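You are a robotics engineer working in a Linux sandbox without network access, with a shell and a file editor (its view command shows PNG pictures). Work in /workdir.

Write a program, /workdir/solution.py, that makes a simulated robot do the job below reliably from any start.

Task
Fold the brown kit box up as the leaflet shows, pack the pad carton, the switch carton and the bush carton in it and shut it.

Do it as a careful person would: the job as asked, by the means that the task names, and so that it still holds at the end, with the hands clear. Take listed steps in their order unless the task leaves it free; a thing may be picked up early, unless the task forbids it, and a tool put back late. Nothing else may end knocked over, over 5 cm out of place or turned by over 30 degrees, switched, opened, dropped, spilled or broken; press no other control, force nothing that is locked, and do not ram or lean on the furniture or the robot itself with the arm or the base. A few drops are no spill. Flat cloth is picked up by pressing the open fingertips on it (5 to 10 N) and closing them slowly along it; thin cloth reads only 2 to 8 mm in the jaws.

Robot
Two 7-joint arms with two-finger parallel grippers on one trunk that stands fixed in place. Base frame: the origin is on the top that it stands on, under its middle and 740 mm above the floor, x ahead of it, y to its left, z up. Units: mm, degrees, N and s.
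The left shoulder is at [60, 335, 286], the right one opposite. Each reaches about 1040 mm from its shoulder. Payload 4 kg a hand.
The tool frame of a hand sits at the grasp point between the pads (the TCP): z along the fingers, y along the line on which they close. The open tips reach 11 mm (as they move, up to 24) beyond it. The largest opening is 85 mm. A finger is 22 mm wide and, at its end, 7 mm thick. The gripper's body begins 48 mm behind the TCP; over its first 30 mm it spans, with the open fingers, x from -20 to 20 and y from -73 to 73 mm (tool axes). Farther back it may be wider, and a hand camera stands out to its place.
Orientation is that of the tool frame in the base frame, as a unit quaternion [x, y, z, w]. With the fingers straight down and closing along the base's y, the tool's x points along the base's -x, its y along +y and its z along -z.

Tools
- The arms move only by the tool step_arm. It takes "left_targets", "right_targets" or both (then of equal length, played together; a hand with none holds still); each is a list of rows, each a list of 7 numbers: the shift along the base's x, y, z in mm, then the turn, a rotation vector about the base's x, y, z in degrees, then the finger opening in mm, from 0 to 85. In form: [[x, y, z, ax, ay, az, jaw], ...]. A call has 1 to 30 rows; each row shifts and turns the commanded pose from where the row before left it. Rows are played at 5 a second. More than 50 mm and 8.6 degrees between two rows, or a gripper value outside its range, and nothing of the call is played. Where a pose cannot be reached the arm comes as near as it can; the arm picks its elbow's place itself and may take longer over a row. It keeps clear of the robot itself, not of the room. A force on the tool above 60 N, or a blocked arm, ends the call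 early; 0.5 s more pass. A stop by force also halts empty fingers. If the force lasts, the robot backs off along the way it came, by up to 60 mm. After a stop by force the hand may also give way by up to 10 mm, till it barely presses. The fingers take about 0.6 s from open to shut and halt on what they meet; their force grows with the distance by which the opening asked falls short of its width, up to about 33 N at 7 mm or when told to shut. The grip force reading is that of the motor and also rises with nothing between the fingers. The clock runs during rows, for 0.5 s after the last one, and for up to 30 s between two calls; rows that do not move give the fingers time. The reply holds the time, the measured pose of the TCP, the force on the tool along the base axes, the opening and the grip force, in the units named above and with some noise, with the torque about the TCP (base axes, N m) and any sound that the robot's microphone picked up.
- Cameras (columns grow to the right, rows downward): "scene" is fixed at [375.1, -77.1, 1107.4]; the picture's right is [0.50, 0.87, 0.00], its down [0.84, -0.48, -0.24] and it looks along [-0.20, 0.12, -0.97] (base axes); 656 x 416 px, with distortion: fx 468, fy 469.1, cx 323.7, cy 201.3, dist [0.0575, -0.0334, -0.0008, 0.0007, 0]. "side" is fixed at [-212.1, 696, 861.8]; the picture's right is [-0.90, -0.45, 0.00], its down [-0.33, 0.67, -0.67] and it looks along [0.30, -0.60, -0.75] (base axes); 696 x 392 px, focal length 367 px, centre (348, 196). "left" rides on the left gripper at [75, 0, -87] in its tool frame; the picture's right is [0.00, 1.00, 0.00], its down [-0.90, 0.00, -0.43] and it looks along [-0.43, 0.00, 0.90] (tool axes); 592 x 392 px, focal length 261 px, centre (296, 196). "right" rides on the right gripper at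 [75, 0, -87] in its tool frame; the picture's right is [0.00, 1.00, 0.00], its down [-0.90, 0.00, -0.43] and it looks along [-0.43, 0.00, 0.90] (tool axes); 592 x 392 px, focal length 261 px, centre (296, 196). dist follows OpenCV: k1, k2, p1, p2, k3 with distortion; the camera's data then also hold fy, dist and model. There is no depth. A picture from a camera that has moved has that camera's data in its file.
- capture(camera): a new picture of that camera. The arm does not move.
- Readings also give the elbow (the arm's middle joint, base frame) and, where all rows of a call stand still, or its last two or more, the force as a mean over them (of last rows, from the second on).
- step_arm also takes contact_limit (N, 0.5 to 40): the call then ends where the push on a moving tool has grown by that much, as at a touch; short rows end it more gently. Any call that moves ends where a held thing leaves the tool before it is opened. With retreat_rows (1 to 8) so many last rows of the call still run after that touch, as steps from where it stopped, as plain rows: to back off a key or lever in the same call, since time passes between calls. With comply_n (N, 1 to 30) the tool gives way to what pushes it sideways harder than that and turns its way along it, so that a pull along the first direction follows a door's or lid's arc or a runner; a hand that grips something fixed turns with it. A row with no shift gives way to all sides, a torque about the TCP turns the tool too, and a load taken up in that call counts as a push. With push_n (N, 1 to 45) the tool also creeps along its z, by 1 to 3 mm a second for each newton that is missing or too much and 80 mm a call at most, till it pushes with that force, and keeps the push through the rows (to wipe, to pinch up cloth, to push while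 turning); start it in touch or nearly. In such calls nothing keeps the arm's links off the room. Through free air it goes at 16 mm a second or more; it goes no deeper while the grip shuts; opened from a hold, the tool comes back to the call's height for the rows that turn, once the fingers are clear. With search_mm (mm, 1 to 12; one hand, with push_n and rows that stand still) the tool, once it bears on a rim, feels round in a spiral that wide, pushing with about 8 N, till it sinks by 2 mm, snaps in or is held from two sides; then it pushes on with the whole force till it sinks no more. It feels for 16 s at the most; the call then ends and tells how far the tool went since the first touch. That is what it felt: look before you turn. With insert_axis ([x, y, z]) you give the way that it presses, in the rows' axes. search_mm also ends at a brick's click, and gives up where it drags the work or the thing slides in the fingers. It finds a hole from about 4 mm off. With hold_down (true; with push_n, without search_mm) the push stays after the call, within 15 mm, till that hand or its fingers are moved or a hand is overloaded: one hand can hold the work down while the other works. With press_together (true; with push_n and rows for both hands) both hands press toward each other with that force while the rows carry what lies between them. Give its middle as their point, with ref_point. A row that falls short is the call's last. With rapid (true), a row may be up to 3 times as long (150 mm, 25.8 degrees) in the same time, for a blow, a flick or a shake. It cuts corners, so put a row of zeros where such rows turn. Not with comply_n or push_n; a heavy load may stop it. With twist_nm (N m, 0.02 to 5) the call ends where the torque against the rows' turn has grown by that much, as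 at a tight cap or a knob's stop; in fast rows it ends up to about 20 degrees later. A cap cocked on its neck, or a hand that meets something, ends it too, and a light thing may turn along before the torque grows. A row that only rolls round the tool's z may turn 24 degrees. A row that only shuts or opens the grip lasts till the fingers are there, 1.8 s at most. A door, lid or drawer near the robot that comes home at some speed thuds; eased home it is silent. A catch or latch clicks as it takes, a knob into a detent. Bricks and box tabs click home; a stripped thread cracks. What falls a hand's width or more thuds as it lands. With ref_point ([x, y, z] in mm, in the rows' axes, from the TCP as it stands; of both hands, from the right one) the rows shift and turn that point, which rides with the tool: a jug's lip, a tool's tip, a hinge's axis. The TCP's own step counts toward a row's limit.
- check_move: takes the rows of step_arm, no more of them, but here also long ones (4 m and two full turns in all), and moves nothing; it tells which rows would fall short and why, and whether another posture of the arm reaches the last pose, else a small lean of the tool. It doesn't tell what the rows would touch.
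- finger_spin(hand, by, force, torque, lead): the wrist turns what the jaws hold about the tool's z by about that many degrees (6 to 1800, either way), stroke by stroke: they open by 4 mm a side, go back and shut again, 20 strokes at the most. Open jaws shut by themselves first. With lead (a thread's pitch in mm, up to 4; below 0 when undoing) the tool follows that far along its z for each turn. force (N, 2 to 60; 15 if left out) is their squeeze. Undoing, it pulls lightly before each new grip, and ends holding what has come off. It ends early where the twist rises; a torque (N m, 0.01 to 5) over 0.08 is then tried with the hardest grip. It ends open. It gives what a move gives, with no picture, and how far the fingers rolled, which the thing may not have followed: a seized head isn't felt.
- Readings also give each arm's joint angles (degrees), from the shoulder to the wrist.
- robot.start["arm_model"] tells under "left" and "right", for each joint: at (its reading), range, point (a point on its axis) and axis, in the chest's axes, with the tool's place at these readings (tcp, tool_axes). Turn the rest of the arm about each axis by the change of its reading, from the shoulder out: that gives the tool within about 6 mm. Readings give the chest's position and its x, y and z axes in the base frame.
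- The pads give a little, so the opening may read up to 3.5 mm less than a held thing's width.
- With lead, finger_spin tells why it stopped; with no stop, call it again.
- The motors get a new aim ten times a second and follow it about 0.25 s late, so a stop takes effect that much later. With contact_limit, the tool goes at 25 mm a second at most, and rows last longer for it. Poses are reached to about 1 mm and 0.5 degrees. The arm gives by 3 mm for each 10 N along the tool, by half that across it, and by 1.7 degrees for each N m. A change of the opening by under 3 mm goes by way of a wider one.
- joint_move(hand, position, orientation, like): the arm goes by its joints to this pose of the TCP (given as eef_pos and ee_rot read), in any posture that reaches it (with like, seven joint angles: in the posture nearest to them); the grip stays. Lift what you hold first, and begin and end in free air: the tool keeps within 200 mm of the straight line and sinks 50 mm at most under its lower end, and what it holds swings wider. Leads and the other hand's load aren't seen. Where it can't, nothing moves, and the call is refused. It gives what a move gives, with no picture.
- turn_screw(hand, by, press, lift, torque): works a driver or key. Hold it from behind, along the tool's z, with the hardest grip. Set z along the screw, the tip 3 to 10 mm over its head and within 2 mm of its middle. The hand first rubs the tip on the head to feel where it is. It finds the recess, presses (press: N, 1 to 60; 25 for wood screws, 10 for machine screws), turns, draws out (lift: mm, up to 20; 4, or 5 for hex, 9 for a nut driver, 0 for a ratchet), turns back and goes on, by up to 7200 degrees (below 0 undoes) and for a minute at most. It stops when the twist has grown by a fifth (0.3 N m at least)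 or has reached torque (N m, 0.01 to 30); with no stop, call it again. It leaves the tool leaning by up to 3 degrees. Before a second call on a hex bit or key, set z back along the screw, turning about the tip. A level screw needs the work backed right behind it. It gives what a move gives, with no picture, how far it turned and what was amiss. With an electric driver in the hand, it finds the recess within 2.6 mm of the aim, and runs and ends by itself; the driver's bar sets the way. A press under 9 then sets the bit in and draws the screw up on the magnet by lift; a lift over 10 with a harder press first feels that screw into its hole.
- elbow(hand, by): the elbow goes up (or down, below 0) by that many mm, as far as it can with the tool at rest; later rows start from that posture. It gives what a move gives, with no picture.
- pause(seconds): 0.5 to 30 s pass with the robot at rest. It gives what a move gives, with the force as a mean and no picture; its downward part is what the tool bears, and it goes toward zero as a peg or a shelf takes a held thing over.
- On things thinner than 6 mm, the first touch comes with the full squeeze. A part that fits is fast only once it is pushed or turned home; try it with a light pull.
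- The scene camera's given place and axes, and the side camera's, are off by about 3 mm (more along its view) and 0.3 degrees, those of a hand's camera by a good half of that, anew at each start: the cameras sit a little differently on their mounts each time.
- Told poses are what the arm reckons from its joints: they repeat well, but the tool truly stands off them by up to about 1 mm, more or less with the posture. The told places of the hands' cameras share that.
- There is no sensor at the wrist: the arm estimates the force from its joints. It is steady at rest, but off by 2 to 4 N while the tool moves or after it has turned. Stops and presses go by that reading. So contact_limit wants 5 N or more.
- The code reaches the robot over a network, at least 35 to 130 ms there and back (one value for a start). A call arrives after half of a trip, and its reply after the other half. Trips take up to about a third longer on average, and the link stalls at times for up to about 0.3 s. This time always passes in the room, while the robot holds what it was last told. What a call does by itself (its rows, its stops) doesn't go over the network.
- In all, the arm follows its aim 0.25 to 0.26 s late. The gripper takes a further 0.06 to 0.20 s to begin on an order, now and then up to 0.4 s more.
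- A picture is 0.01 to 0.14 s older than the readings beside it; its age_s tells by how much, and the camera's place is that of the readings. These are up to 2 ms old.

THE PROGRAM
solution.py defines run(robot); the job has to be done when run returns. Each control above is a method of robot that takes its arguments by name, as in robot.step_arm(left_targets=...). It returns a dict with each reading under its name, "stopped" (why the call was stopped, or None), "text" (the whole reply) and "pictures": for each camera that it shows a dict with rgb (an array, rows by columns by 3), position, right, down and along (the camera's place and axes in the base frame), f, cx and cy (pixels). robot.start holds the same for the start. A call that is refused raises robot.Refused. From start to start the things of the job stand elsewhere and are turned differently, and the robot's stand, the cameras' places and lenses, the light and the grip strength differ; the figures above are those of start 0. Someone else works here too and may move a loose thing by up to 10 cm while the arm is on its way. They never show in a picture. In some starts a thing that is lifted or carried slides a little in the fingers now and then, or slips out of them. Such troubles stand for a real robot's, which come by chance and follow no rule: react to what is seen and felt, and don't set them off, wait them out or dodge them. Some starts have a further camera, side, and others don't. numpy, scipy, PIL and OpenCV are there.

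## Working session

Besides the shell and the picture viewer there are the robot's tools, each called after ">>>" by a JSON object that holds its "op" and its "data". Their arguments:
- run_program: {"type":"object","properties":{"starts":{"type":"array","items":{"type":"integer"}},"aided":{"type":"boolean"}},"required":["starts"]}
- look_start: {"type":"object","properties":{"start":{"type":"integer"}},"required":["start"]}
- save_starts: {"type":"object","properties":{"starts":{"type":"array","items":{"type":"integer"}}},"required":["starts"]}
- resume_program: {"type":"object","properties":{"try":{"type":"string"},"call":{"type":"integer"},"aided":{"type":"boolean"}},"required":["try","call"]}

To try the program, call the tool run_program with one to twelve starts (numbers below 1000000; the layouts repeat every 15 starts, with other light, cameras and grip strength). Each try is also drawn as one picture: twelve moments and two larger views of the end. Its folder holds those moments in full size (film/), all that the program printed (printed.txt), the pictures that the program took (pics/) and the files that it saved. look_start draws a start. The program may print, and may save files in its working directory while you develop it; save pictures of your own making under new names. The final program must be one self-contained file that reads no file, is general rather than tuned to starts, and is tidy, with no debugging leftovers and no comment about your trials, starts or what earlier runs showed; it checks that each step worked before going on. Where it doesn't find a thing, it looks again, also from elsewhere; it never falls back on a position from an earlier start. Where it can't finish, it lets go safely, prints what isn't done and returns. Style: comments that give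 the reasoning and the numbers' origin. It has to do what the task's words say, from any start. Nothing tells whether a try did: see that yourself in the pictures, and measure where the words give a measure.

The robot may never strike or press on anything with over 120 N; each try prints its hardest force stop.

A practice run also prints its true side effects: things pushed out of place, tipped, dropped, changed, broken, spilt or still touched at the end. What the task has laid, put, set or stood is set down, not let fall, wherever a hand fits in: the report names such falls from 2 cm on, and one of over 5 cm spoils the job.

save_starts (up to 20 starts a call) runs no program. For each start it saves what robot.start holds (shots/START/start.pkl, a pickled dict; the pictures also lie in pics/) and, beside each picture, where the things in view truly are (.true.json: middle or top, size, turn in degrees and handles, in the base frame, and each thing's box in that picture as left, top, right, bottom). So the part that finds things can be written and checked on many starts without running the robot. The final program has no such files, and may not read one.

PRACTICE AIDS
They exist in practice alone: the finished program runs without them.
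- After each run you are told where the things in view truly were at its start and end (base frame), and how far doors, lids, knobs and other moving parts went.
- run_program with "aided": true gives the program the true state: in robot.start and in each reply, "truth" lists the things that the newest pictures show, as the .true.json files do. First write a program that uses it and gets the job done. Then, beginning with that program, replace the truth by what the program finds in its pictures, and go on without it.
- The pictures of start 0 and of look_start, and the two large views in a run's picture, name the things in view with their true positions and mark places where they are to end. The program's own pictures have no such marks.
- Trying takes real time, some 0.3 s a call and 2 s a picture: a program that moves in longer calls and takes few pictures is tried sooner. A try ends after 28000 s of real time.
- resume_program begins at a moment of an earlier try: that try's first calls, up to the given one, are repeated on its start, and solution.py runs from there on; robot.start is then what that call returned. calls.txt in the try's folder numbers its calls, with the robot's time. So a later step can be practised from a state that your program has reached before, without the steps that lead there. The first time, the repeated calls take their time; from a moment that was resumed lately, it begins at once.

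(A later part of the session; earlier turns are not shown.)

```bash
cd /workdir && cat src/p3_box.py src/p4_jobs.py
```

```text
# ---------------------------------------------------------------- the box

# The flat blank as measured in the hand cameras' pictures. Box frame: the origin is under the
# middle of the floor, x points to the right side and y to the lid. The card is 3 mm thick and
# bends about its middle. pivot is a point of a panel's crease, out leads away from the crease.
CARD = 3.0
Panel = namedtuple("Panel", "parent pivot out length outline")


def _panels():
    def across(half):
        return half + [(-x, y) for x, y in half[::-1]]

    table = {
        "floor": (None, (0, 0), (0, 1), across([(96.5, -86.5), (96.5, 86.9)])),
        "front wall": ("floor", (0, -86.5), (0, -1), across([(97.5, -139.6), (97.5, -86.5)])),
        "wall top": ("front wall", (0, -139.6), (0, -1), across([(93.5, -146.4), (93.5, -139.6)])),
        "inner wall": ("wall top", (0, -146.4), (0, -1), across([(91.5, -197.5), (93.5, -146.4)])),
        "back wall": ("floor", (0, 86.9), (0, 1), across([(97, 86.9), (97, 139.8)])),
        "lid": ("back wall", (0, 139.8), (0, 1), across([(92.2, 139.8), (92.2, 302.7)])),
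        "flap": ("lid", (0, 302.7), (0, 1), across([(86, 302.7), (76, 346.7)]))}
    ear = [(100, 83.2), (148.3, 83.2), (148.3, 125), (138, 142.5), (100, 142.5)]
    wing = [(92.2, 146), (100, 147), (110, 154), (120, 165), (136, 194), (136, 277), (92.2, 295)]
    side = [(96.5, -84.5), (149.7, -84.5), (149.7, 84.5), (96.5, 84.5)]
    for which, s in (("left", -1), ("right", 1)):
        table[which + " side"] = ("floor", (96.5 * s, 0), (s, 0), np.multiply(side, [s, 1])[::s])
        table[which + " wing"] = ("lid", (92.2 * s, 235), (s, 0), np.multiply(wing, [s, 1])[::s])
        for end, e in (("front", -1), ("back", 1)):
            table["%s %s ear" % (which, end)] = (which + " side", (96.5 * s, 83.2 * e), (0, e),
                                                 np.multiply(ear, [s, e])[::s * e])
    panels = {}
    for name, (parent, pivot, out, outline) in table.items():
        pivot, out = np.r_[pivot, CARD / 2], np.r_[out, 0.0]
        outline = np.c_[outline, np.full(len(outline), CARD / 2)]
        panels[name] = Panel(parent, pivot, out, ((outline - pivot) @ out).max(), outline)
    return panels


PANELS = _panels()


def frames(angles):
    """For each panel, the turn and the shift that take it from the flat blank to its place
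    when the creases are at these angles (flat where none is given)."""
    found = {"floor": (np.eye(3), np.zeros(3))}
    for name, panel in PANELS.items():
        if panel.parent:
            turn, shift = found[panel.parent]
            own = turn @ about(np.cross(panel.out, Z), angles.get(name, 0.0))
            found[name] = own, shift + (turn - own) @ panel.pivot
    return found


def _dots(outline, step=10.0):
    rim = [a + (b - a) * t for a, b in zip(outline, np.roll(outline, -1, 0))
           for t in np.linspace(0, 1, int(norm(b - a) / step) + 1, endpoint=False)]
    low, high = outline.min(0), outline.max(0)
    inner = [(x, y, CARD / 2) for x in np.arange(low[0], high[0], 2.2 * step)
             for y in np.arange(low[1], high[1], 2.2 * step)
             if cv2.pointPolygonTest(outline[:, :2].astype(np.float32), (x, y), True) > 8]
    return np.array(rim + inner)


DOTS = {name: _dots(panel.outline) for name, panel in PANELS.items()}


def card_dots(*states, above=-1.0, without=()):
    """Dots all over the card (box frame) in each of these states, above a height."""
    dots = np.vstack([DOTS[name] @ turn.T + shift
                      for angles in states for name, (turn, shift) in frames(angles).items()
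                      if name not in without])
    return np.unique(dots[dots[:, 2] > above].round(), axis=0)


class Crease:
    """A panel's crease as it lies in the box frame. Its points are given by how far they are
    out (along the unfolded panel), up (where the panel points at 90 degrees) and along it."""

    def __init__(self, name, angles):
        panel = PANELS[name]
        turn, shift = frames(angles)[panel.parent]
        self.origin, self.out, self.up = turn @ panel.pivot + shift, turn @ panel.out, turn @ Z
        self.axis = np.cross(self.out, self.up)

    def point(self, out, up, along=0.0):
        return self.origin + out * self.out + up * self.up + along * self.axis

    def ray(self, degrees):
        return cos(degrees) * self.out + sin(degrees) * self.up


# ---------------------------------------------------------------- the folds

def link(length, angle):
    return length * np.array([cos(angle), sin(angle)])


class Pusher:
    """Shut fingers that push a panel with their flank, the stiff way of the fingers. They lean
    along the crease as wanted, and 4 degrees inward so that the leading edge is the lowest."""

    def __init__(self, crease, along, lean, flip, stand=94):
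        self.crease, self.along, self.lean, self.flip = crease, along, lean, flip
        self.axes = facing(-cos(lean) * crease.ray(stand) - sin(lean) * crease.axis,
                           flip * crease.ray(stand - 90))
        self.low = -np.sign(round(self.axes[:, 1] @ crease.up, 3))

    def at(self, out, up, flank=1, along=None):
        """The tips' leading (1) or trailing (-1) edge at a point."""
        point = self.crease.point(out, up, self.along if along is None else along)
        return tip_at(point, self.axes, 0, 7 * self.low, -11 * self.flip * flank)

    def against(self, hinge, angle, length, inset=16.0, gap=0.0, along=None):
        """Against the outside of a panel that points at an angle from a hinge (out, up): the
        flank on its edge while it overhangs, then the tips on its face, inset from the edge."""
        if angle < 90:
            spot = length * cos(angle) + gap, max(-hinge[1], length * sin(angle) - inset)
        else:
            spot = (length - inset) * cos(angle), (length - inset) * sin(angle)
        face = np.add(hinge, spot) + CARD / 2 * np.array([sin(angle), max(0, -cos(angle))])
        return self.at(*face, 1 if angle < 184 else -1, along)

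    def astride(self, out, up, twist):
        """Open fingers at the front wall: the lower one's flank holds the inner wall in, and a
        twist brings the upper one over the wall's top."""
        point = self.crease.point(out, up - 92 * abs(sin(self.lean)), 18 * np.sign(self.lean))
        axes = rz(twist * np.sign(self.lean)).T @ self.axes
        return tip_at(point, axes, 85, 49.5 * self.low, 11 * self.flip)


class Sweeper:
    """Shut fingers that swing an ear round. They push far from its crease and close to the
    side's, which would otherwise be the one to yield."""

    def __init__(self, crease, axes):
        self.crease, self.axes = crease, axes
        self.hull = np.array([[x, y * way, z] for x in (-11, 11) for way in (-1, 1)
                              for y, z in ((7, 0), (13, -8), (13, -30))]) @ axes.T

    def at(self, angle, gap=0.0):
        """Towards 90 degrees the fingers rise and draw in. Their friction then lifts the ear's
        tip over the floor's slot, in which it would catch."""
        c = self.crease
        radius = np.interp(angle, (0, 20, 100, 150), (50, 54, 34, 42))
        height = np.interp(angle, (45, 105, 150), (19, 27, 22))
        height += 15 * norm(self.axes[:2, 2])  # the fingers' links stay above the walls
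        return self.against(c.point(0, 0, height * np.sign(c.axis[2])) + radius * c.ray(angle),
                            c.ray(angle + 90), gap)

    def against(self, touch, ahead, gap):
        return tip_at(touch - ((self.hull @ ahead).max() + CARD / 2 + gap) * ahead, self.axes, 0)

    def nudge(self):
        """Round the corner and against the side, which the ear's fold has pushed outward."""
        c = self.crease
        return [self.against(c.point(out, 0, 36 * np.sign(c.axis[2])), c.up, gap)
                for out, gap in ((40, 18), (-25, 18), (-25, -4), (-25, 12))]


class LidHand:
    """The hand behind the lid, whose fingers close along the box. Spots are (out, up) from the
    back wall's crease; the hand stands at 90 degrees when upright, less when leaning back."""

    def __init__(self, lean, flip):
        self.crease, self.lean, self.flip = Crease("back wall", {}), lean, flip

    def at(self, spot, stand, jaw, ahead):
        """The line of the tips' plane that lies so far ahead of its middle, at a spot."""
        z = -cos(self.lean) * self.crease.ray(stand) - sin(self.lean) * self.crease.axis
        axes = facing(z, self.flip * np.cross(self.crease.ray(stand + 90), z))
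        lowest = -11 * np.sign(round(axes[2, 0], 3))
        return tip_at(self.crease.point(*spot), axes, jaw, self.flip * ahead, lowest)

    def round_flap(self, angle, stand, jaw, up=0):
        return self.at(link(216.5, angle) + link(12, stand) + (jaw / 7, up), stand, jaw, 0)

    def behind(self, angle, gap=0):
        return self.at(link(216, angle) - link(22, 80) + (gap + 3, 0), 60, 0, 7)

    def on_lid(self, lid, distance, jaw=0):
        spot = link(52.9, 90) + link(distance, 90 + lid) + link(CARD / 2, lid)
        return self.at(spot, 60, jaw, jaw / 2 + 7 * (lid < 60))

    def swing(self, start):
        return [self.behind(a) for a in np.linspace(start, 92, 5)] + [
            self.on_lid(lid, distance) for lid, distance in ((15, 135), (30, 120))]


def pressing(spot, azimuth, tilt, flip):
    """Shut fingers that press on a spot with an edge of their tips, leaning to an azimuth."""
    away = rz(azimuth) @ X
    return tip_at(spot, facing(-cos(tilt) * Z - sin(tilt) * away, -flip * away), 0, 0, -11 * flip)


def _holds(xs, ys, z=CARD, azimuths=range(0, 360, 30), tilts=((25, 1), (25, -1), (42, 1))):
    return [[shifted(pose, 75 * Z), pose] for pose in (
        pressing((x, y, z), azimuth, tilt, flip) for x in xs for y in ys
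        for azimuth in azimuths for tilt, flip in tilts)]


LID_HANDS = [LidHand(lean, flip) for lean in (0, 12, -12, 24, -24) for flip in (1, -1)]
# The front hand leans so far back that the flap's edge swings past it.
TUCKERS = [Pusher(Crease("front wall", {}), 0, lean, flip, stand - abs(lean) / 6)
           for lean in (0, 15, -15, 30, -30) for stand, flip in ((61, 1), (53, -1), (48, 1), (45, -1))]
HOLDS = {"floor": _holds((-40, 0, 40), (-30, 50)), "lid": _holds((-25, 0, 25), (180, 220)),
         "middle": _holds((0, -15, 15), (55,)),  # in line with a pull, which so can't turn the box
         "front": [[way.at(20, 110), way.at(2, 36), way.at(50, 36), way.at(-14, 75)] for way in TUCKERS]}
HOLD_STACKS = {panel: stacked(paths) for panel, paths in HOLDS.items()}


class Job:
    """A piece of work on some panels for one hand, while the other holds the box: the ways to do
    it, and each one's main poses (box frame) beside the states that the card then is in."""

    def __init__(self, hold, ways, outline, states, panels):
        self.hold, self.ways, self.paths = hold, ways, [outline(way) for way in ways]
        self.stack, self.card = stacked(self.paths), card_dots(*states)
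        self.raised = self.card[self.card[:, 2] > 8]
        rest = [card_dots(state, without=panels) for state in states]
        self.merit = np.array([min(map(hand_gap, path, rest)) for path in self.paths]) / 5
        self.hold_merit = np.array([1 if hold == "front" else (hand_gap(path[1], self.raised) - 8) / 12
                                    for path in HOLDS.get(hold, ())])


def pushers(crease, alongs, leans=(0, 15, -15, 30, -30)):
    return [Pusher(crease, along, lean, flip) for lean in leans for along in alongs for flip in (1, -1)]


def bent(angles, name, angle):
    """The state with one crease at an angle. A side's ears meet the flat card at 135 degrees,
    and are bent back from there on."""
    ears = {name.replace("side", end + " ear"): -2.8 * (angle - 135) for end in ("front", "back")}
    return {**angles, **(ears if "side" in name and angle > 135 else {}), name: angle}


def fold_job(angles, name, top):
    length = PANELS[name].length
    alongs = (0, 18, -18) if "wing" in name else (0, 30, -30)
    return Job(PANELS[name].parent, pushers(Crease(name, angles), alongs), lambda way: [
        way.at(length + 10, 85), way.at(length + 10, 0),
        *(way.against((0, 0), angle, length) for angle in (45, 90, 125, top))],
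        [bent(angles, name, angle) for angle in (0, 20, 45, 90, 125, top)], [name])


def ear_job(angles, name, top):
    ways = [Sweeper(Crease(name, angles), about(rz(azimuth) @ X, tilt) @ facing(-Z, rz(roll) @ X))
            for tilt, azimuth in [(0, 0)] + [(11, a) for a in range(0, 360, 45)]
            for roll in (0, 90, 180, 270)]
    ways = [way for way in ways if way.axes[:, 2] @ way.crease.ray(100) > -0.06]  # the tips lead
    now, front = angles[name], "front" in name
    return Job("floor", ways, lambda way: [
        shifted(way.at(now, 14), 65 * Z), way.at(now, 14), *map(way.at, (20, 60, 110, top)),
        *way.nudge()[1:3] * front],
        [bent(angles, name, angle) for angle in (now, now, 20, 60, 110, top, 85, 85)], [name])


# Front wall, wall top and inner wall (degrees) and the tips' inset, on the way over. The inner
# crease is folded first and goes soft. Then the wall top stays steep and carries the tabs clear
# over the floor; folded first itself, it would jam them on the floor short of their slots.
FRONT = ("front wall", "wall top", "inner wall")
ROLL = ((0, 4, 11, 16), (0, 12, 22, 15), (0, 20, 34, 13), (0, 20, 60, 13), (0, 20, 88, 16),
        (10, 22, 80, 14), (30, 25, 78, 12), (55, 25, 78, 9), (80, 25, 78, 4), (90, 30, 80, 21),
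        (90, 45, 85, 16))


def roll_path(way):
    end = 18 * np.sign(way.lean)
    return [way.against(link(53.1, a) + link(6.8, a + b), a + b + c, 51.1, inset, along=end)
            for a, b, c, inset in ROLL]


def roll_job(angles, name, top):
    ways = pushers(Crease(name, angles), (53, -53, 0), (27, -27, 22, -22, 31, -31))
    states = [(0, 0, 0), ROLL[0], *ROLL[2::2], (top, top, top)]
    return Job("middle", ways, lambda way: [
        way.at(124, 85), way.at(124, 0), *roll_path(way)[2::2], way.astride(-7, 56, 12)],
        [{**angles, **dict(zip(FRONT, state))} for state in states],
        FRONT + ("left front ear", "right front ear"))


LID = ("back wall", "lid", "flap", "left wing", "right wing")


def raise_job(angles, name, top):
    return Job("floor", LID_HANDS, lambda way: [
        way.round_flap(0, 95, 50, 70), way.round_flap(0, 95, 50), way.round_flap(72, 113, 0),
        way.behind(22, 30), way.behind(55), way.behind(top + 9)],
        [bent(angles, name, angle) for angle in (0, 0, 72, 22, 48, top + 5)], LID)


def carry_job(angles):
    """Pinches on the sides that stand upright, with the fingers still open."""
    grips = [tip_at(crease.point(0, 26 + abs(lean) / 4, along),
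                    facing(-cos(lean) * Z - sin(lean) * crease.axis, flip * crease.axis), CARD)._replace(jaw=30)
             for lean in (0, 12, -12, 24, -24) for along in (0, 35, -35) for flip in (1, -1)
             for side in HANDS if angles.get(side + " side", 0) > 75
             for crease in [Crease(side + " side", angles)]]
    return grips and Job(None, grips, lambda grip: [shifted(grip, 65 * Z), grip], [angles] * 2, [])


def pack_job(angles, name, top):
    """Only that some hand reaches straight down into the box."""
    return Job(None, range(0, 360, 90), lambda roll: [
        tip_at((SLOTS[name], 3, z), facing(-Z, rz(roll) @ X), 70) for z in (90, 7)], [angles] * 2, [])


def lid_slope(angles):
    """The direction of the lid's far edge from the foot of the back wall, up to the upright."""
    return min(angles["back wall"] + 0.75 * angles.get("lid", 0), 88)


def shut_job(angles, name, top):
    return Job("front", LID_HANDS, lambda way: [
        shifted(way.behind(lid_slope(angles), 30), 80 * Z), way.behind(lid_slope(angles), 30),
        way.behind(65), way.behind(92), way.on_lid(45, 100), way.on_lid(top, 76, 85)],
        [angles, angles, {**angles, "back wall": 65}]
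        + [{**angles, "back wall": 90, name: angle} for angle in (5, 45, top)], LID)


# The leaflet's steps; those of a stage can be taken in either order. top is how far the crease
# is bent, result what is left of that: held for some seconds, a crease keeps 58 % of its bend.
# - The sides end upright, or their ears would stand too high for the inner wall to pass.
# - The front ears end a little short of square, so that the front wall closes them.
# - The wings end leaning inward and so find their way between the sides by themselves.
# - The flap ends far short of square: it springs against the front wall and keeps the lid shut.
# Wings and flap are creased while the bench still backs the lid. The back wall only stays up
# once the wings hook behind the back ears; till then the lid's weight draws it back.
Step = namedtuple("Step", "name job top result")
SET_TIME = 4.5  # seconds; a longer hold adds nothing
SLOTS = {"pad": -2, "switch": 55, "bush": -57}  # a row across the box, with equal gaps of 11 mm
STAGES = [
    [Step(s + " side", fold_job, 155, {s + " side": 89, s + " front ear": -30, s + " back ear": -30})
     for s in HANDS],
    [Step(s + " front ear", ear_job, 152, {s + " front ear": 84}) for s in HANDS],
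    [Step("front wall", roll_job, 90, dict.fromkeys(FRONT + ("left front ear", "right front ear"), 90))],
    [Step(s + " back ear", ear_job, 155, {s + " back ear": 89}) for s in HANDS],
    [Step(s + " wing", fold_job, 165, {s + " wing": 96}) for s in HANDS],
    [Step("flap", fold_job, 108, {"flap": 62})],
    [Step("back wall", raise_job, 90, {"back wall": 39})],
    *([Step(name, pack_job, 0, {})] for name in SLOTS),
    [Step("lid", shut_job, 90, {"back wall": 89, "lid": 91, "flap": 88})]]
```

```bash
cd /workdir && cat src/p4b_plan.py src/p5b_eyes.py
```

```text
# ---------------------------------------------------------------- planning

Plan = namedtuple("Plan", "merit hand way q hold hold_q")


def plans(room, job, place, now=None, enough=1.0, cache=None):
    """Ways to share a job out between the arms with the box at a place, the best first.
    Of equally good ones, those that move the joints least from where they are now are liked."""
    def effort(hand, q):
        return 0 * q[..., 0] if now is None else swing(q, now[hand]) / 700

    found, cache = [], {} if cache is None else cache
    for hand in HANDS:
        other = OTHER[hand]
        work = room.options(hand, place.pose(job.stack))
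        work = work._replace(merit=np.minimum(work.merit, job.merit[work.path]))
        if not (work.merit > 0).any():
            continue
        if job.hold is None:
            found.append((work.merit.max(), Plan(work.merit.max(), hand, *[None] * 4)))
            continue
        if (other, job.hold) not in cache:
            holds = room.options(other, place.pose(HOLD_STACKS[job.hold]))
            backed = (room.inside(place.to_base(HOLD_STACKS[job.hold].p[1, holds.path])) - 15) / 25
            holds = holds._replace(merit=np.minimum(holds.merit, backed))
            cache[other, job.hold] = holds, arm_balls(other, holds.q[-1], 0.0)
        holds, hold_balls = cache[other, job.hold]
        hold_merit = np.minimum(holds.merit, job.hold_merit[holds.path])
        cost = effort(hand, work.q[0]) + 0.15 * work.path / len(job.ways)
        best = 0.0
        for k in np.argsort(cost - work.merit)[:12]:
            usable = np.nonzero(hold_merit > max(best - 0.2, 0))[0]
            if not len(usable) or work.merit[k] < best - 0.2 or (now is None and best >= enough):
                break
            balls = arm_balls(hand, work.q[:, k], job.stack.jaw[:, work.path[k]])
            gap = (to_balls(hold_balls[usable], balls.reshape(-1, 3), np.tile(RADII, len(balls)))
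                   - RADII).min(1)
            merit = np.minimum(np.minimum(hold_merit[usable], work.merit[k]), (gap - 8) / 34)
            liking = merit - cost[k] - effort(other, holds.q[1, usable])
            i = usable[liking.argmax()]
            best = max(best, merit[liking.argmax()])
            found.append((liking.max(), Plan(merit[liking.argmax()], hand, work.path[k], work.q[0, k],
                                             holds.path[i], holds.q[0, i])))
        if now is None and best >= enough:
            break
    return [plan for _, plan in sorted(found, key=lambda f: -f[0]) if plan.merit > 0]


def footing(room, place):
    """How well the bench bears the box's middle strip, on which the hands press and over which
    its weight lies."""
    return room.inside(place.to_base(oblong(120, 280))).min()


def suits(room, job, place, cache, moved=True):
    """The merit of a place for a job. Where the box already lies, a near thing will do."""
    card, gap = (job.card, 6) if moved else (job.raised, -3)
    if footing(room, place) < gap - (6 if job.hold in (None, "front") else 20):
        return 0.0
    if room.gaps(place.to_base(card)).min() < gap:
        return 0.0
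    return max([plan.merit for plan in plans(room, job, place, enough=0.6, cache=cache)], default=0.0)


def shift_between(a, b):
    """How far the box's corners go from one place to the other."""
    return np.hypot(b.x - a.x, b.y - a.y) + 2.2 * abs(wrap(b.yaw - a.yaw))


class Routes:
    """The shortest ways by which the box can slide from where it lies to all other places,
    turned if there are grips on it. Flat card may lie under the robot's feet, and is soon drawn
    out from there."""

    def __init__(self, room, angles, start, grips):
        def hindrance(places):
            """The least gap round the card and a hand on it, and a toll for card under the feet."""
            points = lay(dots, places)
            fixed, stand = room.gaps(points, stand=False), to_stand(points)
            gap = np.where(dots[:, 2] > 8, np.minimum(fixed, stand), fixed).min(1)
            if grips:
                hands = np.min([room.gaps(lay(grips.stack.p[1, :12], places) + z * Z) for z in (70, 150)], 0)
                gap = np.minimum(gap, hands.max(1) - 60)
            return gap, 1 + (stand < 0).sum(1) / 10

        dots = card_dots(angles)[::4]
        yaws = start.yaw - room.bench.yaw + np.arange(0, 360, 10 if grips else 360)
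        places = np.vstack([start, room.places(20, yaws)])
        leeway = norm(self.corner(places) - self.corner(start)) / 4  # none is asked of the start
        borne = room.inside(lay(oblong(120, 280), places)).min(1)
        kept = (borne >= np.minimum(-30, borne[0] + leeway - 3)) & (norm(places[:, :2]) < 850)
        places, leeway = places[kept], leeway[kept]
        gap, toll = np.hstack([hindrance(part) for part in np.array_split(places, len(places) // 500 + 1)])
        kept = gap >= np.minimum(14, gap[0] + leeway - 3)
        self.places, toll = places[kept], toll[kept]
        self.tree = cKDTree(self.corner(self.places))
        steps = self.tree.sparse_distance_matrix(self.tree, 38, output_type="coo_matrix")
        self.cost, self.before = dijkstra(steps.multiply(toll).tocsr(), indices=0, return_predecessors=True)

    @staticmethod
    def corner(places):
        """Places as points whose distances tell how far the box's corners move."""
        x, y, yaw = np.transpose(places)
        return np.stack([x, y, 130 * cos(yaw), 130 * sin(yaw)], -1)

    def length(self, goal):
        off, k = self.tree.query(self.corner(goal))
        return self.cost[k] if off < 25 else np.inf

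    def to(self, goal):
        """The places after the start up to a goal."""
        route, k = [goal], self.before[self.tree.query(self.corner(goal))[1]]
        while k > 0:
            route.append(Place(*self.places[k]))
            k = self.before[k]
        return route[::2][::-1]


def good_place(room, stages, routes, turning, toll):
    """The place for the box where most of the coming jobs can be done without moving it again.
    A sample of the bench is tried, the denser the nearer, and then the best ones' neighbours."""
    def worth(place):
        count, sure, cache = 0.0, 1.0, {}
        for jobs in stages:
            merits = sorted((suits(room, job, place, cache) for job in jobs), reverse=True)
            effort.extend(merits)
            for ease in ramp(np.array(merits), 0.1, 0.6) ** 0.5:
                sure *= 0.75 + 0.25 * ease if count else ease ** 2  # a nudge may mend one lack
                count += sure * ease
            if sure < 0.45:
                break
        return count - routes.length(place) / 130 - toll(place) if count > 0.2 else -np.inf

    tried, effort = {}, []
    order = routes.cost * np.random.default_rng(0).random(len(routes.cost)) ** 0.4
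    for k in np.argsort(order)[:np.isfinite(order).sum()]:
        tried[Place(*routes.places[k])] = worth(Place(*routes.places[k]))
        if np.count_nonzero(effort) > 250:
            break
    for step in (20, 14, 8):
        for best in sorted(tried, key=tried.get)[-2:]:
            for move in np.vstack([np.eye(3), -np.eye(3)]) * [step, step, 0.4 * step * turning]:
                place = Place(*(best + move).round(3))
                tried[place] = tried[place] if place in tried else worth(place)
    if not np.isfinite(max(tried.values())):
        raise Trouble("there is no place where the arms reach the box")
    return max(tried, key=tried.get)


Carton = namedtuple("Carton", "place size z")  # size as it lies: length, width, height


def carton_dots(carton):
    length, width, height = carton.size
    dots = grid(np.linspace(-length / 2, length / 2, 9), np.linspace(-width / 2, width / 2, 7),
                [carton.z + height / 2, carton.z + height])
    return carton.place.to_base(dots)


def carton_grips(carton, others, spare):
    """The grips on a carton (its frame) for which the fingers, opened by so much more than
    its width, have room among other things. The upright ones come first."""
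    found = {}
    for tilt, turn in itertools.product((0, 12, -12, 24, -24, 36, -36), (0, 180, 90, 270)):
        width = carton.size[1 if turn % 180 == 0 else 0]
        height = max(4, carton.size[2] - 24) + 11 * abs(sin(tilt))
        grip = tip_at(height * Z, rz(turn) @ ry(tilt) @ facing(-Z, X), width)
        p, axes, _ = carton.place.pose(shifted(grip, carton.z * Z))
        opened = Pose(p, axes, min(85, width + spare))
        if width < 75 and hand_gap(opened, others) > 5 and to_balls(hand_balls(*opened)[9:11], others, 0).min() > 11:
            found[tilt, turn] = grip
    return found


def carton_route(room, carton, goal, dots):
    """Twelve points for a carton's underside, from over where it lies to over a goal: above the
    bench, well away from the robot's stand, and no higher than the dots underneath demand."""
    a, b = (np.array([*c.place[:2], 0.0]) for c in (carton, goal))
    radius, t = np.hypot(*carton.size[:2]) / 2, np.linspace(0, 1, 12)[:, None]
    bends = grid(*[np.arange(-240, 241, 40)] * 2, [0])
    routes = a + (b - a) * t + 4 * t * (1 - t) * bends[:, None]
    away = cdist(routes.reshape(-1, 3)[:, :2], dots[:, :2]) - 12 - norm(b - a) / 15
    under_hand = np.interp(away, (radius, radius + 1, 75, 105, 106), (0, 45, 60, 85, 500))  # its outline
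    routes[..., 2] = np.maximum(0, (dots[:, 2] - under_hand).max(1)).reshape(-1, 12) + 14
    gap = np.min([room.gaps(routes + z * Z) for z in (15, 70)], 0)[:, 1:-1]
    edge = room.inside(routes)[:, 1:-1].min(1)
    cost = (norm(bends) + 2 * np.maximum(0, 140 - gap).mean(1) + 3 * np.maximum(0, 70 - edge)
            + 5 * routes[..., 2].mean(1))
    cost[(gap.min(1) < radius + 5) | (edge < 20)] = np.inf
    return routes[cost.argmin()] if np.isfinite(cost.min()) else None


def carton_paths(room, carton, goals, dots):
    """Hand paths (base frame) that take a carton to one of some goals: over it, at it, along a
    route and at the goal. With each path goes its goal."""
    found, picks = [], carton_grips(carton, dots, 14)
    for goal in goals:
        route, puts = carton_route(room, carton, goal, dots), carton_grips(goal, dots, 6)
        if route is None:
            continue
        t = np.linspace(0, 1, len(route))
        yaws = carton.place.yaw + wrap(goal.place.yaw - carton.place.yaw) * t
        # Close by its column an arm can only reach with the hand leaning outward.
        middle = route[len(route) // 2]
        lean_axis = unit(np.cross(Z, middle - SHOULDER * [1, np.sign(middle[1]), 1]))
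        for key, lean in itertools.product(picks.keys() & puts.keys(), (0, 25)):
            grip, leans = picks[key], lean * np.minimum(1, 3 * np.minimum(t, 1 - t))
            turns = [about(lean_axis, a) @ rz(yaw) for a, yaw in zip(leans, yaws)]
            at, to = (c.place.pose(shifted(grip, c.z * Z)) for c in (carton, goal))
            way = [Pose(point + 45 * sin(a) * Z + turn @ grip.p, turn @ grip.R, grip.jaw)
                   for point, turn, a in zip(route, turns, leans)]
            over = shifted(at, 75 * Z)._replace(jaw=min(85, grip.jaw + 18))
            if min(hand_gap(pose, dots[dots[:, 2] > 40]) for pose in way) > 18:
                found.append((abs(key[0]) + lean + abs(yaws[-1] - yaws[0]) / 20, [over, at, *way, to], goal))
    found.sort(key=lambda f: f[0] + 2 * goals.index(f[2]))
    return [f[1] for f in found], [f[2] for f in found]


def best_arm(room, paths, now):
    """An arm for one of some paths (base frame; the earlier, the better liked): the hand, the
    path's number and the postures along it. None if no arm can play any."""
    chances = []
    for hand in HANDS if paths else ():
        found = room.options(hand, stacked(paths))
        cost = swing(found.q[0], now[hand]) / 700 + 0.4 * found.path / len(paths)
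        chances += [(merit - c, c, hand, k, q) for merit, c, k, q in zip(found.merit, cost, found.path, found.q[0])]
    best, liking = None, -np.inf
    for hope, cost, hand, k, q in sorted(chances, key=lambda chance: -chance[0])[:40]:
        if hope < liking + 0.05:
            break
        trace, merit = room.rehearse(hand, q, paths[k])
        if merit > 0.05 and merit - cost > liking:
            best, liking = (hand, k, trace), merit - cost
    return best


class Eyes(Arms):
    """Keeps track of the box, its creases and the cartons, and moves the arms among them."""

    def __init__(self, robot):
        super().__init__(robot)
        self.box, self.angles, self.cartons, self.packed = None, {}, {}, {}
        self.stages = [list(stage) for stage in STAGES]
        self.holding = None  # the hand that presses the box down, the panel, which of HOLDS, and how hard
        self.home = {hand: self.joints(hand) for hand in HANDS}
        self.cameras = Cameras(robot.start["pictures"])
        self.pictures, self.pictured = [], None

    def views(self):
        """What the cameras show; the pictures serve till the robot next moves."""
        if self.pictured is not self.reply:
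            robot, self.pictured = robot_balls(self.reply), self.reply
            self.pictures = [View(camera, self.robot.capture(camera=camera)["pictures"][camera], robot)
                             for camera in self.cameras.part]
        return [self.cameras.correct(view) for view in self.pictures]

    def look_round(self, rise):
        """Pictures with the hands raised and rolled, which is safe before the room is known."""
        views, ways = [], {hand: np.sign(self.joints(hand)[6]) * MIRROR[hand][1] for hand in HANDS}
        for up in (rise, 0):
            for hand in HANDS:
                raised = shifted(self.told[hand], up * Z)
                self.play(hand, [raised, raised._replace(R=rz(90 * ways[hand]) @ raised.R)], mm=40, degrees=8)
            views += [view for view in self.views() if view.camera in HANDS or not up]
        return views

    def looks(self, *points):
        """Views from where the cameras are, and then of each point from a side not yet taken."""
        yield self.views()
        taken = [view.position for view in self.views()]
        dots = self.box.to_base(card_dots(self.angles))
        for point in points:
            poses = [Pose(point - axes @ [30, 0, 250], axes, 85.0) for tilt in (20, 0, 40)
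                     for azimuth in range(0, 360, 30) for axes in [rz(azimuth) @ ry(tilt) @ facing(-Z, X)]]
            poses = [pose for pose in poses if hand_gap(pose, dots) > 70
                     and cdist([pose.p + pose.R @ HAND_BALLS[6, :3]], taken).min() > 150]
            try:
                hand, _ = self.alone([[pose] for pose in poses])
            except (Unreachable, Blocked):
                continue
            taken += [view.position for view in self.views() if view.camera == hand]
            yield self.views()

    def survey(self):
        """Find the room, the flat blank and the cartons."""
        views = self.views()
        for rise in (130, 50, -110):
            views += self.look_round(rise)
            leaflet = find_leaflet(views)
            bench = leaflet and find_bench(views, leaflet)
            blank = bench and find_blank(views, Room(bench, leaflet))
            if blank:
                break
        else:
            raise Trouble("the leaflet, the bench or the flat box can't be found")
        self.room = Room(bench, leaflet)
        self.box = self.cameras.fit([s for view in views for s in box_sightings(view, self.room, blank, {})], blank)
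        bare = self.room.places(25, [0]) * [1, 1, 0]
        self.cameras.balance(views, bare[np.min([self.room.inside(bare), self.room.gaps(bare), to_balls(
            bare, self.box.to_base(card_dots({})), 0)], 0) > 30])
        for name in CARTONS:
            self.find_carton(name, self.box.to_base(0 * Z), [self.cameras.correct(view) for view in views])

    def spot_box(self, doubtful=()):
        """Take the box's place from the present views. False if they don't show it."""
        def sightings(place):
            names = firm_panels(self.angles, doubtful)
            return [s for view in self.views() for s in box_sightings(view, self.room, place, self.angles, names)]

        place = track(sightings(self.box), self.box, 18, 150)
        if not is_seen(sightings(place), place):
            return False
        self.box = self.cameras.fit(sightings(place), place)
        return True

    def see_box(self):
        if not any(self.spot_box() for _ in self.looks(*[self.box.to_base(0 * Z)] * 3)):
            raise Trouble("the box can't be seen")

    def gauge(self, name, expected, states, earlier=()):
        """Read a crease's angle: which of some states do the views show? Where they show little,
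        the expected angle is the likeliest."""
        self.angles[name] = expected
        self.spot_box([other for other in states[0] if states[0][other] != states[-1][other]])
        scores = crease_scores([*earlier, *self.views()], self.room, self.box, self.angles, states)
        surprise = ramp(np.abs([state[name] - expected for state in states]), 2, 14)
        self.angles.update(states[np.argmax(scores - 3 * surprise)])
        return self.angles[name]

    def inspect(self, name, expected, least, states):
        """Make sure that a crease has kept some angle; two more looks come before a no."""
        earlier, middle = [], Crease(name, self.angles).point(0, 20)
        for views in self.looks(*[self.box.to_base(middle)] * 2):
            if self.gauge(name, expected, states, earlier) >= least:
                return
            earlier += [view for view in views if view.camera in HANDS]
        raise Trouble("the %s stands at %d degrees only" % (name, self.angles[name]))

    def see_carton(self, name):
        """Follow a carton, unless the robot or the box hide it."""
        carton, posed = self.cartons[name], frames(self.angles)
        top = self.box.from_base([*carton.place[:2], carton.z + carton.size[2]])
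        views = [view for view in self.views() for eye in [self.box.from_base(view.position)]
                 if card_depth(eye, unit(top - eye)[None], posed)[0] > norm(top - eye)]
        sightings = carton_sightings(views, name, carton.size, carton.z)
        place = either_way(sightings, track(sightings, carton.place, 10, 35))
        count, mean = quality(sightings, place, 3)
        if is_seen(sightings, place):
            self.cartons[name] = self.lying(place, carton.size)
        elif count >= 20 and mean < 0.3:
            self.find_carton(name, carton.place.to_base(0 * Z))
            raise Trouble("the %s carton isn't where it was" % name)

    def see_cartons(self):
        for name in self.cartons:
            self.see_carton(name)

    def find_carton(self, name, near, earlier=()):
        """Search the whole bench for a carton: from here, then round a point, then elsewhere."""
        places = self.room.places(12, np.arange(0, 180, 20))
        places = places[self.room.gaps(places * [1, 1, 0]) > 10]
        for views in self.looks(near, near, *self.room.bench.to_base(oblong(600, 300))):
            found = find_carton([*earlier, *(view for view in views if view not in earlier)], name, places)
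            if found:
                self.cartons[name] = self.lying(*found)
                return
        raise Trouble("the %s carton can't be found" % name)

    def lying(self, place, size):
        over = self.box.from_base([*place[:2], 10])
        return Carton(place, size, CARD * np.isfinite(card_depth(over, -Z[None], frames(self.angles))[0]))

    def packed_cartons(self):
        return {name: carton._replace(place=Place(*self.box.to_base([*carton.place[:2], 0])[:2],
                                                  self.box.yaw + carton.place.yaw))
                for name, carton in self.packed.items()}

    def things(self):
        dots = card_dots(self.angles, above=15)
        cameras = np.array([shot["position"] for camera, shot in self.robot.start["pictures"].items()
                            if camera not in HANDS])
        return [(cameras, 150.0)] + [(self.box.to_base(dots), 4.0)] * bool(len(dots))

    def holds(self, hand, width):
        return max(1, width - 5) < self.measured(hand).jaw < width + 5

    def withdraw(self, hand):
        if self.holding and self.holding[0] == hand:
            self.holding = None
            self.resync(hand)
        now = self.told[hand]
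        if now.p[2] > 105:
            return
        # Straight up till the tips are over the walls, and then aside if there is need.
        clear = shifted(now, max(0, 86 - now.p[2]) * Z)
        paths = [[now, clear, shifted(now, (112 - now.p[2]) * Z + aside)]
                 for aside in [0 * X, *(30 * rz(np.arange(0, 360, 45)) @ X)]]
        ends = np.array([follow(hand, [self.joints(hand)], filled(path))[0][-1, 0] for path in paths])
        merit = self.room.merit(hand, ends[None], now.jaw, [self.balls(OTHER[hand])])
        self.play(hand, paths[np.argmax(np.minimum(merit, 0.3))][1:], mm=25)

    def let_go(self, hand, jaw):
        self.play(hand, [self.told[hand]._replace(jaw=min(jaw, 85))], jaw=85, rest=3)
        self.withdraw(hand)

    def hands_off(self):
        for hand in sorted(HANDS, key=lambda hand: bool(self.holding) and self.holding[0] == hand):
            if self.measured(hand).jaw > self.told[hand].jaw + 2:
                self.let_go(hand, self.measured(hand).jaw + 15)
            self.withdraw(hand)

    def go_home(self):
        """Both arms back to where they began, as far as there is a way; one may wait for the other."""
        for hand in HANDS + HANDS[:1]:
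            with contextlib.suppress(Blocked):
                self.take_posture(hand, self.home[hand])

    def take_posture(self, hand, q):
        if swing(self.joints(hand), q) > 8:
            self.travel(hand, Pose(*forward(hand, q)[2:], self.told[hand].jaw), q, self.things())

    def make_way(self, hand, avoid):
        """Take an arm out of the way of some postures of the other, by as little as will do."""
        self.withdraw(hand)
        now, jaw = self.joints(hand), self.told[hand].jaw
        aloft = np.array([[a, b, 0, c, 0, np.copysign(d, now[5]), now[6]] for a in range(-150, 151, 15)
                          for b in (-30, -10, 10) for c in (50, 80) for d in (40, 90)])
        q = np.vstack([now, aloft, (now + aloft) / 2])
        others = [(arm_balls(OTHER[hand], posture, 85.0), RADII) for posture in avoid]
        gap = self.room.clearance(hand, q, jaw, [self.balls(OTHER[hand])] + others + self.things(), 40)
        self.take_posture(hand, q[np.argmax(np.minimum(gap, 40) - 0.02 * np.abs(q - now).max(1))])

    def alone(self, paths):
        """Bring an arm to the start of one of some paths (base frame), with the other arm out
        of its way. Returns the hand and the path's number."""
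        best = best_arm(self.room, paths, {hand: self.joints(hand) for hand in HANDS})
        if best is None:
            raise Unreachable("no arm reaches")
        hand, k, trace = best
        self.withdraw(hand)
        self.make_way(OTHER[hand], trace[::3])
        self.travel(hand, paths[k][0], trace[0], self.things())
        return hand, k
```

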